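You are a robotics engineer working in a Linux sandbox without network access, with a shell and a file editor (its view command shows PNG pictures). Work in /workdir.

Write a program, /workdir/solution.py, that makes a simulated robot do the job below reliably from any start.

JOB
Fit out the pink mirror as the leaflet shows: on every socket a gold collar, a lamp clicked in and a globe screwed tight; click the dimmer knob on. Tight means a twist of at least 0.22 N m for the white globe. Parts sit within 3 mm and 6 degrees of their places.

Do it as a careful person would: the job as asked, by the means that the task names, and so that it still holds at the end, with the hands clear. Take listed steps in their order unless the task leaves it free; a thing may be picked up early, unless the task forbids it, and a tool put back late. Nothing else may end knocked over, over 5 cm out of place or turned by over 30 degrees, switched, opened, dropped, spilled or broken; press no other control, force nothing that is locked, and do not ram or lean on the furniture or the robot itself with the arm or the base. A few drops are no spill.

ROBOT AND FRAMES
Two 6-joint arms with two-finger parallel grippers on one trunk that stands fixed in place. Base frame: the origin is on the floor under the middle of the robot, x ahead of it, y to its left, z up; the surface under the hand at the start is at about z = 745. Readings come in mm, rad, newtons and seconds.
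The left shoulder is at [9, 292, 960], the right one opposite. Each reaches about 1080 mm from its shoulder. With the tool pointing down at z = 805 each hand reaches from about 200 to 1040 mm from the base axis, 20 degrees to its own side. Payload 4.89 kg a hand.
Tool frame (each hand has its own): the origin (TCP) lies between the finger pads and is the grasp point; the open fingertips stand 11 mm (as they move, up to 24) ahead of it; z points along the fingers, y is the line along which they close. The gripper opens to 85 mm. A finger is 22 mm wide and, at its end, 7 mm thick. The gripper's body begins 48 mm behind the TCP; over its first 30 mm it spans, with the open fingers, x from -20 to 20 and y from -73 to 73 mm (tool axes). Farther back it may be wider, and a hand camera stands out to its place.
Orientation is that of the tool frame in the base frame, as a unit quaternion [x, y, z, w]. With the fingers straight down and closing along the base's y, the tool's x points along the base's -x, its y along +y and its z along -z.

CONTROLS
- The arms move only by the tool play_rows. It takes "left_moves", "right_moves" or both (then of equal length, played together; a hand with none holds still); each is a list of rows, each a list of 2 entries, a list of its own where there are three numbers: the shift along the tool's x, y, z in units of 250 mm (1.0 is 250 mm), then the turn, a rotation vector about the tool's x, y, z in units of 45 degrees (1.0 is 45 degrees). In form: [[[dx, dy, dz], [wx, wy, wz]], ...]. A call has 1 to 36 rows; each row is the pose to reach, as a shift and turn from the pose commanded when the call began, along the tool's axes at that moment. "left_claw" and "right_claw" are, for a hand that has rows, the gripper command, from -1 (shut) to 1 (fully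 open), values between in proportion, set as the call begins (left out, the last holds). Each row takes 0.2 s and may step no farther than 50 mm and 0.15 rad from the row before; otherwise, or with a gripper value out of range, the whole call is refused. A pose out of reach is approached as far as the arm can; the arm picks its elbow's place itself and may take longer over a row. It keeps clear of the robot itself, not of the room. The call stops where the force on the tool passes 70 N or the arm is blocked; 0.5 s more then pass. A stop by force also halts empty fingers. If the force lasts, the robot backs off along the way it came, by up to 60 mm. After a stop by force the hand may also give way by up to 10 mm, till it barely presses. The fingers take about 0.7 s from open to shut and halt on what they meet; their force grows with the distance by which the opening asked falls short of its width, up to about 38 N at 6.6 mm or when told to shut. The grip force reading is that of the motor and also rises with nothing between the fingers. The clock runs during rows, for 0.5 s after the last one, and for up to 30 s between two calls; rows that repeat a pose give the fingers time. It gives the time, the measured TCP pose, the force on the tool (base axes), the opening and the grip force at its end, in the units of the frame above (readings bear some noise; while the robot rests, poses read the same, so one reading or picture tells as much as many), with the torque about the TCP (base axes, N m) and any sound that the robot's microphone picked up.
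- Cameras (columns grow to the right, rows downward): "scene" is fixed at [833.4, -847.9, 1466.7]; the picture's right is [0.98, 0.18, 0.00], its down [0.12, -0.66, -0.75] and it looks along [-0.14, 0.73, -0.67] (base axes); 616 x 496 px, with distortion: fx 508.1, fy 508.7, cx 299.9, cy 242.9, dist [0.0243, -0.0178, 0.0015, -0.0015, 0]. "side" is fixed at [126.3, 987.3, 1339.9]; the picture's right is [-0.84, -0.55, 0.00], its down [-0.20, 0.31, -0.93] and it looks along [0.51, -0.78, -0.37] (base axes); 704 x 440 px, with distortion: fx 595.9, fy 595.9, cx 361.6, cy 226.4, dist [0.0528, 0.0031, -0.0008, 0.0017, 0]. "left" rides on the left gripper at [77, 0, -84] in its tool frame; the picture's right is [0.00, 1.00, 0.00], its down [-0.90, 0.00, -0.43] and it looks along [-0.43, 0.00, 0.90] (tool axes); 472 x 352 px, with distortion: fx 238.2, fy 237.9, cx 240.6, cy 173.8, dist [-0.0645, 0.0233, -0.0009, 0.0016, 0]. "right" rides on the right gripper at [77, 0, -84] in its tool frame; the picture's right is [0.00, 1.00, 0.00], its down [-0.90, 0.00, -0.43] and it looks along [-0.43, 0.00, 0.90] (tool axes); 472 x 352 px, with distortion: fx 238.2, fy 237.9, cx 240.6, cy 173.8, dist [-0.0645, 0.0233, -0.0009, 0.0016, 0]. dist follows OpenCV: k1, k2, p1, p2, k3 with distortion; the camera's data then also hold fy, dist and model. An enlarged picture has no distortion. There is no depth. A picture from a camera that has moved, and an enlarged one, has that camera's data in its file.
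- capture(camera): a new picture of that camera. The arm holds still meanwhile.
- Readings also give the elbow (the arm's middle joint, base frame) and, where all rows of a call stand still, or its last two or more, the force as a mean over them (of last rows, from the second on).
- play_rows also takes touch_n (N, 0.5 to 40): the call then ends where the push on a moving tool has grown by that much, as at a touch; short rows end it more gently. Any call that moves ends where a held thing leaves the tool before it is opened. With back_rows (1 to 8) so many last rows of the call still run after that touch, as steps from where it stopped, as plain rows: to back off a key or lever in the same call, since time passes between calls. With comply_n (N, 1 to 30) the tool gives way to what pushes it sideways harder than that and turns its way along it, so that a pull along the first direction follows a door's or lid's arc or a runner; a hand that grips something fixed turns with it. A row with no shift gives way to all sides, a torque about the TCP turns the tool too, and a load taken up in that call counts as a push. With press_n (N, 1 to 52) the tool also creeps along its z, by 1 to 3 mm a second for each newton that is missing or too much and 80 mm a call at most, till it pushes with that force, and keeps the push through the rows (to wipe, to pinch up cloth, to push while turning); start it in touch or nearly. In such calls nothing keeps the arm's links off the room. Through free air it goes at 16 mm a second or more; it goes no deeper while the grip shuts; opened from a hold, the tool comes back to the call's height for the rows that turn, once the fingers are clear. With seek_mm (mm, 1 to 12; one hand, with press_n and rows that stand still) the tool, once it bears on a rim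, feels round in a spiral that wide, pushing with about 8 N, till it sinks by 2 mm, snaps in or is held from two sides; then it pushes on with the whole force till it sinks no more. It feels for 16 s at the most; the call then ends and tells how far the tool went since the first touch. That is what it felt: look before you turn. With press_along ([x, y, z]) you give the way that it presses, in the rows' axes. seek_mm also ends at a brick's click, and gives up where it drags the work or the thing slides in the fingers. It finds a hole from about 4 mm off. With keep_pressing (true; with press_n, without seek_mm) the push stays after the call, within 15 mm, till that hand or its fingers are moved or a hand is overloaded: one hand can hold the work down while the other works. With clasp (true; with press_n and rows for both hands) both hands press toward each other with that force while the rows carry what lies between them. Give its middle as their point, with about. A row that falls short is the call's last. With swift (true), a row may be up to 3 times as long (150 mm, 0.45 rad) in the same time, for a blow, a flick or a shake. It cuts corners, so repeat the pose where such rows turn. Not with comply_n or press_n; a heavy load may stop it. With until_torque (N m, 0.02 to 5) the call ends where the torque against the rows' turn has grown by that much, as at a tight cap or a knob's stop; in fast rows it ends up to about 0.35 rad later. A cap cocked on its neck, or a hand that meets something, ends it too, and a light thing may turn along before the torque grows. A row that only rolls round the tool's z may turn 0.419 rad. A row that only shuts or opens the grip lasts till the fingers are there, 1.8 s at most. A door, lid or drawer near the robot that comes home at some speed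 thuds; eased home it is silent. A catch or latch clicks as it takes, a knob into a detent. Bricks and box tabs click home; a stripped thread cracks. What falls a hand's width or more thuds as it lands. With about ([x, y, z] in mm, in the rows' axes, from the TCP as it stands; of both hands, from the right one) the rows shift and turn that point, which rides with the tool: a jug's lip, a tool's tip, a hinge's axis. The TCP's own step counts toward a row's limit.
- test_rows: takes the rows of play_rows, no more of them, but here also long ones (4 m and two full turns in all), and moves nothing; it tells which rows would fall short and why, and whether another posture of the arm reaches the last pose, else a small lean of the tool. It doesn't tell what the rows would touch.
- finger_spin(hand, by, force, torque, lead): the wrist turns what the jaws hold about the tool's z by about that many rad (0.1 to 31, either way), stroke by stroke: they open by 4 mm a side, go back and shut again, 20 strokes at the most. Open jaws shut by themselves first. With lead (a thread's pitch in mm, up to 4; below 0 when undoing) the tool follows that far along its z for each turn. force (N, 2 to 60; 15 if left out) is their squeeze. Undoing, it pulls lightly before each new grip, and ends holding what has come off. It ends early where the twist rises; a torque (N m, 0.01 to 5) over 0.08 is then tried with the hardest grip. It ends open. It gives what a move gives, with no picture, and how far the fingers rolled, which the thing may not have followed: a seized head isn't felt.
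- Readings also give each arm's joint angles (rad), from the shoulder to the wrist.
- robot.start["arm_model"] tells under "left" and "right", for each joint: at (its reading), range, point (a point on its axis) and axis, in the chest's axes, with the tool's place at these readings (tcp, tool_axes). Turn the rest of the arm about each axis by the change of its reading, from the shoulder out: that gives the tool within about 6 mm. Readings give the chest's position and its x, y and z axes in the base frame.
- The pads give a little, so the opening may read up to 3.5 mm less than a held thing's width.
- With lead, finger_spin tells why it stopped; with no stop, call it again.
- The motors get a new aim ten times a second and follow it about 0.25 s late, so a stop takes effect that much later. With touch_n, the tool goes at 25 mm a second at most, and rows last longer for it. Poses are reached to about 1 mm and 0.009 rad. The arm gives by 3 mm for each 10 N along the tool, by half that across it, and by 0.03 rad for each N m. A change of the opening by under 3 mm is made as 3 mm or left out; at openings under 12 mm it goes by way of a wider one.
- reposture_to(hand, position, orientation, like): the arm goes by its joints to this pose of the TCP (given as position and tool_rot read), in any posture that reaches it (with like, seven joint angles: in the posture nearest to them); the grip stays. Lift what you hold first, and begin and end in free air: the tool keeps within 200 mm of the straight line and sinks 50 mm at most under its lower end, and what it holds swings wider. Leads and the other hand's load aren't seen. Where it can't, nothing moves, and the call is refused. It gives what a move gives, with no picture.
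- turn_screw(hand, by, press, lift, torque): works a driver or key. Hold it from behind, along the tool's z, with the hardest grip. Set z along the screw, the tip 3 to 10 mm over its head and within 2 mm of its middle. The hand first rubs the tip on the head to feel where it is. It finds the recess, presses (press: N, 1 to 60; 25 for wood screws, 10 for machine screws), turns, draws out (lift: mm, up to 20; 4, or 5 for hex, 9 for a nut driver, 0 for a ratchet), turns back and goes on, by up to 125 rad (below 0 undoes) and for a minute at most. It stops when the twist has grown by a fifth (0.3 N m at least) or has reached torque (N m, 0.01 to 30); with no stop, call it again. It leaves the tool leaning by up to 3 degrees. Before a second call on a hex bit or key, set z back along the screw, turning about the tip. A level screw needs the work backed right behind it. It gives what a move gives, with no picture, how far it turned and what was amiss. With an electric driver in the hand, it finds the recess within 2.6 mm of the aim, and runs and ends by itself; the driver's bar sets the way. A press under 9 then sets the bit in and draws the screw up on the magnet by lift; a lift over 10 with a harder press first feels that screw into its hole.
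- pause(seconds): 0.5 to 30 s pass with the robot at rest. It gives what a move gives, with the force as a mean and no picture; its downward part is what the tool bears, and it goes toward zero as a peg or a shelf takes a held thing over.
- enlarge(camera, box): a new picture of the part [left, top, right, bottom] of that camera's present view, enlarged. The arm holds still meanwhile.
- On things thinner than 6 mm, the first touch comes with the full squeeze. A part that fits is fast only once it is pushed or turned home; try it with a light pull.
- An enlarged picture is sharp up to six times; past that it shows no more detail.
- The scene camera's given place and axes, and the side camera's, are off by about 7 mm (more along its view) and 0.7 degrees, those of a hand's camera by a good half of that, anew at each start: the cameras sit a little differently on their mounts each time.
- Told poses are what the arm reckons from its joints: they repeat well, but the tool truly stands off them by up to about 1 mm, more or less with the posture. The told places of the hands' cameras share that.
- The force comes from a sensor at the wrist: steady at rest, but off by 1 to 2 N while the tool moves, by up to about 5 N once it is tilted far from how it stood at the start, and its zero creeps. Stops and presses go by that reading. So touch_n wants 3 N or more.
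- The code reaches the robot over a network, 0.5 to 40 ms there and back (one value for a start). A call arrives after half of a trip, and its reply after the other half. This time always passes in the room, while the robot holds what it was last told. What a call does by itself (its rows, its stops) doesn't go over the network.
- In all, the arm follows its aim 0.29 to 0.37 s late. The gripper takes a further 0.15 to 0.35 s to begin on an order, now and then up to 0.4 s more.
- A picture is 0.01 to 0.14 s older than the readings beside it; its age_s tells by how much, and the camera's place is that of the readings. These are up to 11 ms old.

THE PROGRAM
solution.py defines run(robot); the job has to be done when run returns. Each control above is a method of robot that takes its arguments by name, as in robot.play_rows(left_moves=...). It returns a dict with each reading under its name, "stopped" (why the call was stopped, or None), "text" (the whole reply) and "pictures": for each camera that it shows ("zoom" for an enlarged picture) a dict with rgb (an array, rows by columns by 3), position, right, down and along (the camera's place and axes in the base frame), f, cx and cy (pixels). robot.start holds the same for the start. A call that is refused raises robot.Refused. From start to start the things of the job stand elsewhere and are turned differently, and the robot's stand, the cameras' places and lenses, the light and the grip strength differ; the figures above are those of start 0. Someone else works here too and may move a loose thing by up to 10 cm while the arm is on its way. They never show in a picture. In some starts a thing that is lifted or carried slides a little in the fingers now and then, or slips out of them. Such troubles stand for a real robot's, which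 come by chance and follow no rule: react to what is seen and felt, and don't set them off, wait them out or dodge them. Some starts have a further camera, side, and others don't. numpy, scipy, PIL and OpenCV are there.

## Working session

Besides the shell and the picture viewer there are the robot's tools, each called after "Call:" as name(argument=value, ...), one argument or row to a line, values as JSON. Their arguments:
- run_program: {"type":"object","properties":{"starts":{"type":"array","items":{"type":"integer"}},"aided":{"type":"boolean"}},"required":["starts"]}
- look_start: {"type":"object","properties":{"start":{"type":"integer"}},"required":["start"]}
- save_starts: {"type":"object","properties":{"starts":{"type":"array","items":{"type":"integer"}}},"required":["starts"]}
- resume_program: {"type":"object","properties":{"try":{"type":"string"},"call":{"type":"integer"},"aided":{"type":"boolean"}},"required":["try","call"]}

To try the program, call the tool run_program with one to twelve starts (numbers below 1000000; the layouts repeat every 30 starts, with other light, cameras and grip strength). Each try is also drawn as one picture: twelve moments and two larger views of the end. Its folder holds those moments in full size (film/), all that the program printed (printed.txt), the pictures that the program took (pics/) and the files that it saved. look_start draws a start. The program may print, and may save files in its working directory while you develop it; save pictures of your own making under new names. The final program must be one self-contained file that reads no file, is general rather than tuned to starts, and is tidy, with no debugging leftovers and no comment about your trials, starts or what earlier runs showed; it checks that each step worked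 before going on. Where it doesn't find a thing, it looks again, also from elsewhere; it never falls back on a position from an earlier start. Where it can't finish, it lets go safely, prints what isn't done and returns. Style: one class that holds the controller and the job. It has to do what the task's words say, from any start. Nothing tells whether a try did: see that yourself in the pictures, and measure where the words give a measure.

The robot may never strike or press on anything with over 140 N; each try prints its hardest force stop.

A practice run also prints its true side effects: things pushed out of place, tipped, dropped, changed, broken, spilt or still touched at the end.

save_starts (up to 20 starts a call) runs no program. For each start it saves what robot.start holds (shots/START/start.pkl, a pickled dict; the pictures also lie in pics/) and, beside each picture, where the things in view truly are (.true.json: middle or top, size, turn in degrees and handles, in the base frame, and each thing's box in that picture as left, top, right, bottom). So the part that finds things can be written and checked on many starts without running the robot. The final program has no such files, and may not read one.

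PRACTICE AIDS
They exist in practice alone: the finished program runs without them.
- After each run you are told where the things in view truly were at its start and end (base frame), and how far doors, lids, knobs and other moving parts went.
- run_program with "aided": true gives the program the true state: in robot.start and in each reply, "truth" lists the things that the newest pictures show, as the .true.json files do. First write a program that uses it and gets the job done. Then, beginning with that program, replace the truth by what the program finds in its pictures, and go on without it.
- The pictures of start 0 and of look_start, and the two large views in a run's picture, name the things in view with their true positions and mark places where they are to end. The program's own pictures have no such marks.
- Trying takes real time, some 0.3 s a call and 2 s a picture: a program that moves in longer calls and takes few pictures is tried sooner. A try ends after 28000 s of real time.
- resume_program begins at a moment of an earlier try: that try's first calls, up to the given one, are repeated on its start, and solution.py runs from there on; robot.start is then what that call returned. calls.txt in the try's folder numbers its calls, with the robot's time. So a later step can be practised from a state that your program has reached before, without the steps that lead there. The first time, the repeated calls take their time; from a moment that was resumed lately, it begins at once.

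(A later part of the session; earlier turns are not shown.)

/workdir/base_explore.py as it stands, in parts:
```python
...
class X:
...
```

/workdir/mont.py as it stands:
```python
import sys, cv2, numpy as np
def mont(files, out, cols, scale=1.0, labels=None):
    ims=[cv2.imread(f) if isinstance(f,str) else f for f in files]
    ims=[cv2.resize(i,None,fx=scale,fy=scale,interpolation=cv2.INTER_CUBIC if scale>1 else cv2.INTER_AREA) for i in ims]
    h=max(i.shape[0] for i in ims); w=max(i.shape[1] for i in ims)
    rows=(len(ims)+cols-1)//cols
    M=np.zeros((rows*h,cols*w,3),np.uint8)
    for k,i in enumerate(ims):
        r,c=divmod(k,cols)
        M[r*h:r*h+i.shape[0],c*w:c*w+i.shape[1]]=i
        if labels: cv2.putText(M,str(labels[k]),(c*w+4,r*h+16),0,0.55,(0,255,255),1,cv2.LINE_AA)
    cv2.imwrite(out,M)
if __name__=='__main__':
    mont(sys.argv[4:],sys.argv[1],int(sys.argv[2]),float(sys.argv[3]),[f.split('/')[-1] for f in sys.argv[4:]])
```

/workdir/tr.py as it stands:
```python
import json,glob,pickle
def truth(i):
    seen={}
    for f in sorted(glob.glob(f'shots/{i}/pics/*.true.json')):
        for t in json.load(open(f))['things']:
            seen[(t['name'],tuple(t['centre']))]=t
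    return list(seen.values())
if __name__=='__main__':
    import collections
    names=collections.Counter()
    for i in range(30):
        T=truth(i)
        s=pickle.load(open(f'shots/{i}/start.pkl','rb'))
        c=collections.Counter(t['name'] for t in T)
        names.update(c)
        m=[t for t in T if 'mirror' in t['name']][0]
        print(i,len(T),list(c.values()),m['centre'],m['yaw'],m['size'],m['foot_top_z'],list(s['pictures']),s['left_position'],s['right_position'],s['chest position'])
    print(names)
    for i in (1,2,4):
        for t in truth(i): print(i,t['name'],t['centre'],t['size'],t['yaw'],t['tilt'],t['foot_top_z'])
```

```bash
cd /workdir; ls runs/003_start0 runs/003_start0/pics; head -c 5000 runs/003_start0/printed.txt; cat runs/003_start0/calls.txt | head; cd runs/003_start0; python3 ../../mont.py ../../v/a.png 2 2 a_leaf.png a_leafz.png; python3 ../../mont.py ../../v/b.png 4 1 b_*.png c_*.png d_*.png e_*.png
```

```text
runs/003_start0:
a_leaf.pkl
a_leaf.png
a_leafz.pkl
a_leafz.png
b_m.pkl
b_m.png
b_m2.pkl
b_m2.png
b_shaft.pkl
b_shaft.png
b_shaft2.pkl
b_shaft2.png
b_sock.pkl
b_sock.png
c_collar.pkl
c_collar.png
c_hold.pkl
c_hold.png
c_lamp.pkl
c_lamp.png
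c_lamp2.pkl
c_lamp2.png
c_m.pkl
c_m.png
c_m2.pkl
c_m2.png
calls.txt
d_globe.pkl
d_globe.png
d_globe2.pkl
d_globe2.png
d_m.pkl
d_m.png
e_knob.pkl
e_knob.png
e_m.pkl
e_m.png
film
film.png
pics
printed.txt
solution.py

runs/003_start0/pics:
000_left.json
000_left.png
000_right.json
000_right.png
000_scene.json
000_scene.png
000_side.json
000_side.png
002_left.json
002_left.png
003_zoom.json
003_zoom.png
005_left.json
005_left.png
006_zoom.json
006_zoom.png
007_zoom.json
007_zoom.png
009_left.json
009_left.png
010_zoom.json
010_zoom.png
013_left.json
013_left.png
014_zoom.json
014_zoom.png
015_zoom.json
015_zoom.png
016_zoom.json
016_zoom.png
018_left.json
018_left.png
019_zoom.json
019_zoom.png
023_right.json
023_right.png
024_zoom.json
024_zoom.png
025_zoom.json
025_zoom.png
027_right.json
027_right.png
028_zoom.json
028_zoom.png
['Refused', 'start']
move left [ 760.  -20. 1020.] -> [759.8, -20.2, 1020.2] None F [-0.6, -0.1, 0.1] w 85.1 t 2.0 [] real 1.05
t: 2.0
left_position: [759.8, -20.2, 1020.2]
left_tool_rot: [-0.002, 0.976, 0.0, 0.217]
left_wrist_force: [-0.6, -0.1, 0.1]
left_torque: [0.03, -0.07, -0.01]
left_width: 85.1
left_gripper_force: 0.0
left_joint angles: [0.454, 0.651, 0.0, 1.171, 2.22, 1.758, 0.419]
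left_elbow: [288.8, 301.0, 1298.3]
right_position: [501.4, -320.5, 1020.1]
right_tool_rot: [0.0, 1.0, 0.0, 0.0]
right_wrist_force: [0.1, -0.1, 0.1]
right_torque: [0.0, 0.02, 0.02]
right_width: 85.1
right_gripper_force: 0.0
right_joint angles: [-0.079, -0.096, 0.0, 1.981, 1.885, 1.571, -0.079]
right_elbow: [20.1, -410.0, 1383.0]
left joints allow a turn about the tool's z of: [3.316, -2.618]
chest position: [0.1, -0.1, 960.1]
chest axes: [[1.0, -0.0001, -0.0001], [0.0001, 1.0, 0.0], [0.0001, 0.0, 1.0]]
{'stopped': None, 't': 2.0, 'left_position': [759.8, -20.2, 1020.2], 'left_tool_rot': [-0.002, 0.976, 0.0, 0.217], 'left_wrist_force': [-0.6, -0.1, 0.1], 'left_torque': [0.03, -0.07, -0.01], 'left_width': 85.1, 'left_gripper_force': 0.0, 'left_joint angles': [0.454, 0.651, 0.0, 1.171, 2.22, 1.758, 0.419], 'left_elbow': [288.8, 301.0, 1298.3], 'right_position': [501.4, -320.5, 1020.1], 'right_tool_rot': [0.0, 1.0, 0.0, 0.0], 'right_wrist_force': [0.1, -0.1, 0.1], 'right_torque': [0.0, 0.02, 0.02], 'right_width': 85.1, 'right_gripper_force': 0.0, 'right_joint angles': [-0.079, -0.096, 0.0, 1.981, 1.885, 1.571, -0.079], 'right_elbow': [20.1, -410.0, 1383.0], "left joints allow a turn about the tool's z of": [3.316, -2.618], 'chest position': [0.1, -0.1, 960.1], 'chest axes': [[1.0, -0.0001, -0.0001], [0.0001, 1.0, 0.0], [0.0001, 0.0, 1.0]], 'truth': [{'name': 'pink vanity mirror', 'centre': [755.0, -40.0, 779.0], 'size': [290.0, 225.0, 50.0], 'yaw': -90.0, 'tilt': 0, 'foot_top_z': [754.0, 804.0]}, {'name': 'gold collar', 'centre': [919.0, 333.0, 758.0], 'size': [41.0, 41.0, 9.0], 'yaw': -170.0, 'tilt': 0, 'foot_top_z': [754.0, 763.0]}, {'name': 'gold collar', 'centre': [919.0, 240.0, 758.0], 'size': [41.0, 41.0, 9.0], 'yaw': 84.0, 'tilt': 0, 'foot_top_z': [754.0, 763.0]}, {'name':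 'gold collar', 'centre': [880.0, 161.0, 758.0], 'size': [41.0, 41.0, 9.0], 'yaw': -90.0, 'tilt': 0, 'foot_top_z': [754.0, 763.0]}, {'name': 'gold collar', 'centre': [806.0, 305.0, 758.0], 'size': [41.0, 41.0, 9.0], 'yaw': -90.0, 'tilt': 0, 'foot_top_z': [754.0, 763.0]}, {'name': 'gold collar', 'centre': [806.0, 233.0, 758.0], 'size': [41.0, 41.0, 9.0], 'yaw': -90.0, 'tilt': 0, 'foot_top_z': [754.0, 763.0]}, {'name': 'gold collar', 'centre': [780.0, 150.0, 758.0], 'size': [41.0, 41.0, 9.0], 'yaw': 141.0, 'tilt': 0, 'foot_top_z': [754.0, 763.0]}, {'name': 'yellow lamp capsule', 'centre': [855.0, 271.0, 761.0], 'size': [15.0, 15.0, 35.0], 'yaw': -19.0, 'tilt': 93, 'foot_top_z': [752.0, 771.0]}, {'name': 'white globe', 'centre': [898.0, -241.0, 775.0], 'size': [45.0, 43.0, 53.0], 'yaw': -172.0, 'tilt': 82, 'foot_top_z': [750.0, 799.0]}, {'name': 'yellow lamp capsule', 'centre': [747.0, 268.0, 761.0], 'size': [15.0, 15.0, 35.0], 'yaw': -56.0, 'tilt': 93, 'foot_top_z': [752.0, 771.0]}, {'name': 'white globe', 'centre': [863.0, -339.0, 775.0], 'size': [45.0, 43.0, 53.0], 'yaw': -94.0, 'tilt': 82, 'foot_top_z': [750.0, 799.0]}, {'name': 'yellow lamp capsule', 'centre': [727.0, 143.0, 761.0], 'size': [15.0, 15.0, 35.0], 'yaw': 53.0, 'tilt': 93, 'foot_top_z': [753.0, 770.0]}, {'name': 'white globe', 'centre': [879.0, -467.0, 766.0], 'size': [45.0, 43.0, 53.0], 'yaw': -59.0, 'tilt': 82, 'foot_top_z': [741.0, 790.0]}, {'name': 'yellow lamp capsule', 'centre': [643.0, 244.0, 761.0], 'size': [15.0, 15.0, 35.0], 'yaw': 15.0, 'tilt': 93, 'foot_top_z': [752.0, 771.0]}, {'name': 'white globe', 'centre': [775.0, -240.0, 781.0], 'size': [45.0, 43.0, 53.0], 'yaw': -90.0, 'tilt': 0, 'foot_top_z': [754.0, 807.0]}, {'name': 'yellow lamp capsule', 'centre': [586.0, 124.0, 752.0], 'size': [15.0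, 15.0, 35.0], 'yaw': 160.0, 'tilt': 93, 'foot_top_z': [743.0, 762.0]}]}
cap real 0.47 None
1.90 times; it has an f, cx and cy of its own
['stopped', 'text', '1.90 times; it has an f, cx and cy of its own', 'truth', 'pictures']
move left [690.  40. 880.] -> [689.8, 40.2, 880.8] None F [-0.2, 0.5, 0.8] w 85.1 t 3.6 [] real 1.06
cap real 0.50 None
zoom b_sock (351, 472, 3) {'position': array([613. ,  39.6, 963.7]), 'right': array([-0.0029,  1.    , -0.0026]), 'down': array([0.9034, 0.0037, 0.4286]), 'along': array([ 0.4286, -0.0011, -0.9034]), 'f': 1689.7, 'cx': -141.6, 'cy': 184.5, 'age_s': 0.028} real 0.32 None
zoom b_shaft (351, 472, 3) {'position': array([613. ,  39.6, 963.6]), 'right': array([-0.0029,  1.    , -0.0025]), 'down': array([0.9036, 0.0037, 0.4284]), 'along': array([ 0.4284, -0.001 , -0.9036]), 'f': 1621.7, 'cx': 969.3, 'cy': 438.4, 'age_s': 0.048} real 0.33 None
move left [660. -40. 850.] -> [659.8, -39.6, 850.1] None F [0.2, 0.1, 0.7] w 85.1 t 4.9 [] real 0.74
cap real 0.1 2.0 s play_rows
2 2.0 s capture
3 2.0 s enlarge
4 3.6 s play_rows
5 3.6 s capture
6 3.7 s enlarge
7 3.7 s enlarge
8 4.9 s play_rows
9 4.9 s capture
10 4.9 s enlarge
```

View /workdir/v/a.png

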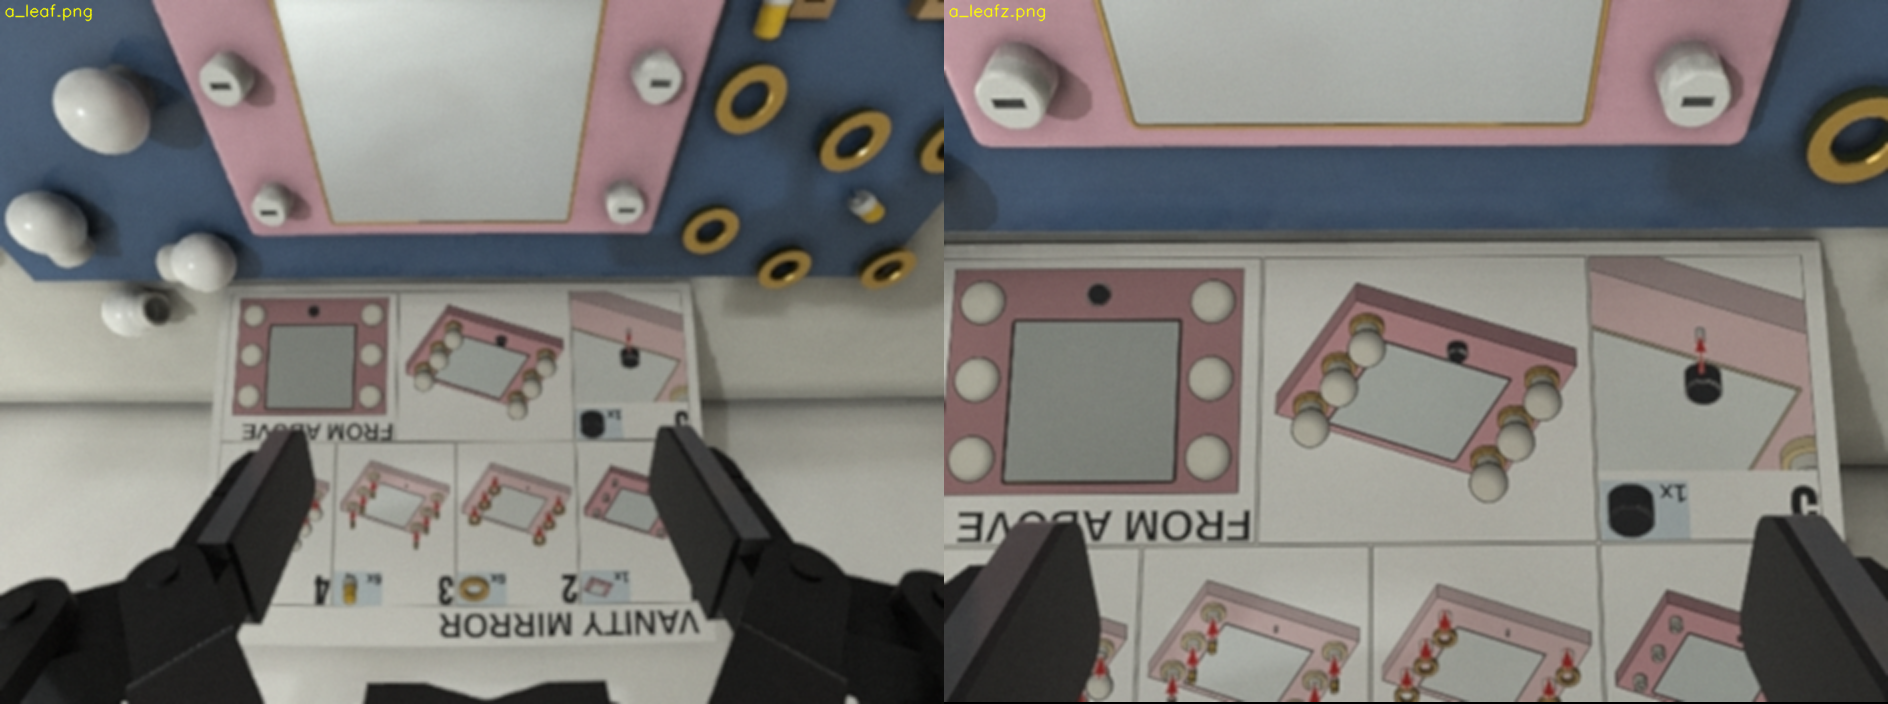

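View /workdir/v/b.png

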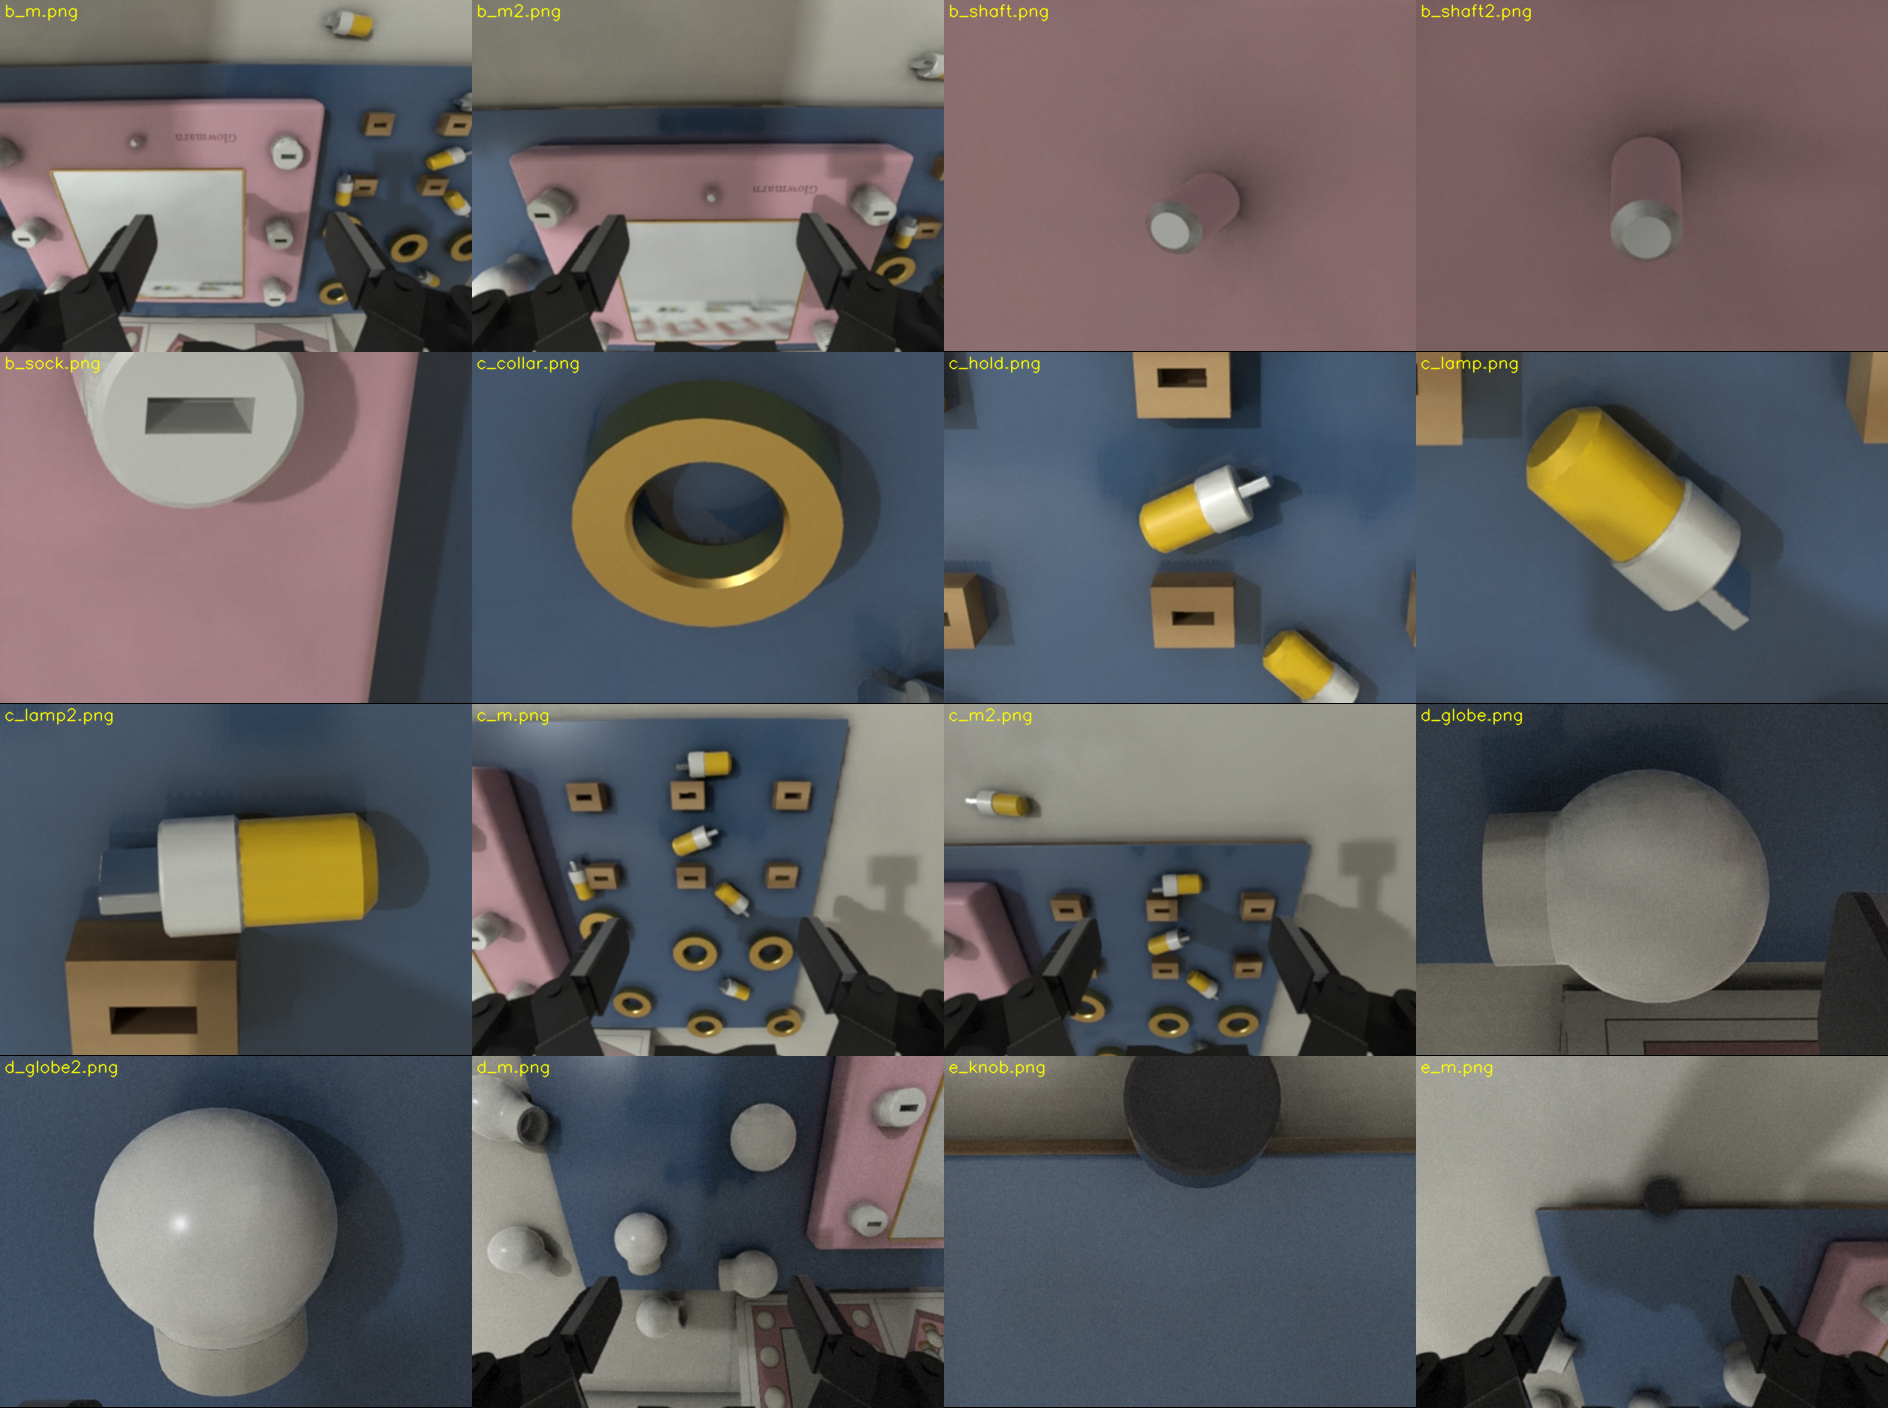

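```bash
cd /workdir; df -h . | tail -1; cat > st.py <<'E'
from tr import *
import numpy as np
for i in range(30):
    T=truth(i); m=np.array([t for t in T if 'mirror' in t['name']][0]['centre'])
    s=pickle.load(open(f'shots/{i}/start.pkl','rb'))
    print(i,'C',[(t['tilt']) for t in T if 'collar' in t['name']],'L',[(t['tilt'],int(t['foot_top_z'][1]-t['foot_top_z'][0])) for t in T if 'lamp' in t['name']],'G',[t['tilt'] for t in T if 'globe' in t['name']], [round(s['pictures'][c]['f']) for c in('left','right')],s['pictures']['left']['rgb'].shape[:2], s['arm_model']['left']['point'][0])
for n in('collar','lamp','globe'):
    P=np.array([t['centre'] for i in range(30) for t in truth(i) if n in t['name']])
    print(n,P.min(0),P.max(0))
E
python3 st.py
cp base_explore.py solution.py; cat >> solution.py <<'E'
def run(robot):
    x=X(robot)
    m=[t for t in robot.start['truth'] if 'mirror' in t['name']][0]['centre']
    def both(pl,pr):
        rows={}
        n=max(int(np.ceil(np.linalg.norm(np.array(p)-x.cmd[h][0])/45)) for h,p in(('left',pl),('right',pr)))
        for h,p in(('left',pl),('right',pr)):
            p0,R0=x.cmd[h]; d=R0.T@(np.array(p)-p0)
            rows[h+'_moves']=[[list(d*min(k,n)/n/250),[0,0,0]] for k in range(1,n+2)]
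            x.cmd[h]=(np.array(p,float),R0)
        r=robot.play_rows(**rows); 
        if r['stopped']: print(r['stopped'])
    for yl,yr,xs in((330,-100,(-190,-50,90)),(100,-330,(90,-50,-190))):
        for dx in xs:
            both([m[0]+dx+77,m[1]+yl,970],[m[0]+dx+77,m[1]+yr,970])
            for h,yy in(('left',yl),('right',yr)):
                p=robot.capture(camera=h)['pictures'][h]
                H,W=p['rgb'].shape[:2]
                if abs(yy)>200: robot.enlarge(camera=h,box=[W//5,0,4*W//5,3*H//5])
E
```

```text
/dev/vda        252G  1.5G   80G   2% /
0 C [0, 0, 0, 0, 0, 0] L [(93, 19), (93, 19), (93, 17), (93, 19), (93, 19)] G [82, 82, 82, 0] [238, 238] (352, 472) [60.0, 420.0, 0.0]
1 C [0, 0, 0, 0, 0, 0] L [(93, 19), (93, 19), (98, 20), (93, 19), (93, 23)] G [82, 82, 82, 0] [238, 238] (352, 472) [60.0, 420.0, 0.0]
2 C [0, 0, 0, 0, 0, 0] L [(0, 35), (93, 19), (93, 19), (93, 19), (93, 19)] G [82, 82, 82, 0] [238, 238] (352, 472) [60.0, 420.0, 0.0]
3 C [0, 0, 0, 0, 0, 0] L [(0, 35), (128, 34), (93, 19), (93, 19), (93, 23)] G [0, 82, 82, 0] [238, 238] (352, 472) [60.0, 420.0, 0.0]
4 C [16, 0, 0, 0, 0, 0] L [(93, 19), (93, 19), (93, 19), (93, 19), (93, 19)] G [82, 82, 82, 0] [238, 238] (352, 472) [60.0, 420.0, 0.0]
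5 C [23, 0, 0, 25, 0, 0] L [(93, 19), (93, 19), (93, 19), (93, 19), (93, 19)] G [82, 82, 82, 0] [238, 238] (352, 472) [60.0, 420.0, 0.0]
6 C [0, 0, 0, 15, 0, 0] L [(118, 32), (93, 19), (93, 19), (93, 19), (93, 19)] G [0, 82, 75, 0] [238, 238] (352, 472) [60.0, 420.0, 0.0]
7 C [0, 0, 0, 16, 0, 0] L [(93, 19), (93, 19), (93, 19), (93, 19), (93, 19)] G [0, 82, 82, 82] [238, 238] (352, 472) [60.0, 420.0, 0.0]
8 C [0, 0, 0, 0, 0, 0] L [(93, 19), (93, 19), (93, 23), (93, 22), (93, 19)] G [0, 82, 82, 0] [238, 238] (352, 472) [60.0, 420.0, 0.0]
9 C [0, 18, 0, 0, 0, 0] L [(93, 19), (93, 19), (93, 19), (93, 19), (93, 19)] G [82, 82, 82, 82] [238, 238] (352, 472) [60.0, 420.0, 0.0]
10 C [0, 0, 0, 0, 0, 0] L [(93, 23), (93, 19), (93, 19), (93, 19), (93, 19)] G [0, 82, 82, 82] [238, 238] (352, 472) [60.0, 420.0, 0.0]
11 C [0, 0, 0, 17, 0, 0] L [(93, 23), (93, 19), (93, 21), (93, 19), (93, 19)] G [82, 82, 82, 82] [238, 238] (352, 472) [60.0, 420.0, 0.0]
12 C [0, 0, 0, 18, 0, 0] L [(93, 23), (93, 19), (93, 19), (93, 17), (93, 19)] G [0, 82, 82, 82] [238, 238] (352, 472) [60.0, 420.0, 0.0]
13 C [19, 0, 0, 0, 0, 0] L [(114, 31), (93, 19), (93, 19), (93, 19), (93, 19)] G [82, 82, 98, 82] [238, 238] (352, 472) [60.0, 420.0, 0.0]
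14 C [0, 19, 0, 0, 0, 0] L [(93, 19), (93, 19), (93, 19), (93, 21), (93, 19)] G [82, 82, 82, 0] [238, 238] (352, 472) [60.0, 420.0, 0.0]
15 C [26, 0, 0, 0, 0, 0] L [(93, 19), (0, 35), (93, 19), (93, 19), (93, 19)] G [0, 82, 82, 0] [238, 238] (352, 472) [60.0, 420.0, 0.0]
16 C [0, 0, 0, 0, 0, 0] L [(93, 19), (93, 17), (0, 35), (93, 19), (93, 19)] G [0, 82, 64, 0] [238, 238] (352, 472) [60.0, 420.0, 0.0]
17 C [0, 0, 0, 0, 0, 0] L [(93, 23), (93, 19), (93, 19), (93, 19), (93, 19)] G [0, 88, 82, 82] [238, 238] (352, 472) [60.0, 420.0, 0.0]
18 C [16, 0, 0, 16, 0, 0] L [(93, 19), (93, 19), (93, 19), (93, 19), (93, 19)] G [0, 82, 82, 82] [238, 238] (352, 472) [60.0, 420.0, 0.0]
19 C [17, 0, 0, 0, 0, 0] L [(93, 19), (97, 20), (93, 20), (93, 19), (93, 19)] G [82, 82, 82, 0] [238, 238] (352, 472) [60.0, 420.0, 0.0]
20 C [17, 0, 0, 0, 0, 0] L [(93, 19), (93, 19), (93, 19), (93, 19), (93, 19)] G [82, 0, 82, 0] [238, 238] (352, 472) [60.0, 420.0, 0.0]
21 C [20, 0, 0, 0, 0, 0] L [(93, 19), (93, 19), (93, 19), (93, 19), (93, 19)] G [82, 82, 82, 0] [238, 238] (352, 472) [60.0, 420.0, 0.0]
22 C [17, 0, 0, 0, 0, 0] L [(93, 19), (0, 35), (93, 19), (93, 19), (93, 19)] G [82, 82, 82, 82] [238, 238] (352, 472) [60.0, 420.0, 0.0]
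23 C [20, 0, 0, 0, 18, 0] L [(93, 19), (93, 19), (93, 19), (93, 19), (93, 19)] G [0, 98, 82, 0] [238, 238] (352, 472) [60.0, 420.0, 0.0]
24 C [0, 18, 0, 23, 0, 0] L [(93, 19), (0, 35), (0, 35), (93, 19), (93, 19)] G [0, 82, 82, 82] [238, 238] (352, 472) [60.0, 420.0, 0.0]
25 C [0, 0, 0, 19, 0, 0] L [(93, 19), (93, 19), (93, 19), (96, 21), (93, 19)] G [82, 119, 82, 0] [238, 238] (352, 472) [60.0, 420.0, 0.0]
26 C [16, 0, 0, 0, 0, 0] L [(93, 19), (0, 35), (0, 35), (93, 19), (93, 19)] G [82, 82, 98, 0] [238, 238] (352, 472) [60.0, 420.0, 0.0]
27 C [22, 0, 0, 0, 0, 0] L [(93, 19), (93, 21), (0, 35), (93, 19), (93, 19)] G [82, 82, 82, 82] [238, 238] (352, 472) [60.0, 420.0, 0.0]
28 C [17, 0, 0, 0, 0, 0] L [(93, 19), (93, 23), (93, 19), (93, 19), (93, 19)] G [82, 82, 82, 82] [238, 238] (352, 472) [60.0, 420.0, 0.0]
29 C [0, 0, 0, 0, 0, 0] L [(93, 19), (93, 19), (0, 35), (93, 19), (93, 19)] G [0, 82, 82, 0] [238, 238] (352, 472) [60.0, 420.0, 0.0]
collar [575. -43. 755.] [944. 493. 758.]
lamp [425. -16. 752.] [966. 559. 774.]
globe [ 607. -516.  766.] [942.  21. 781.]
```

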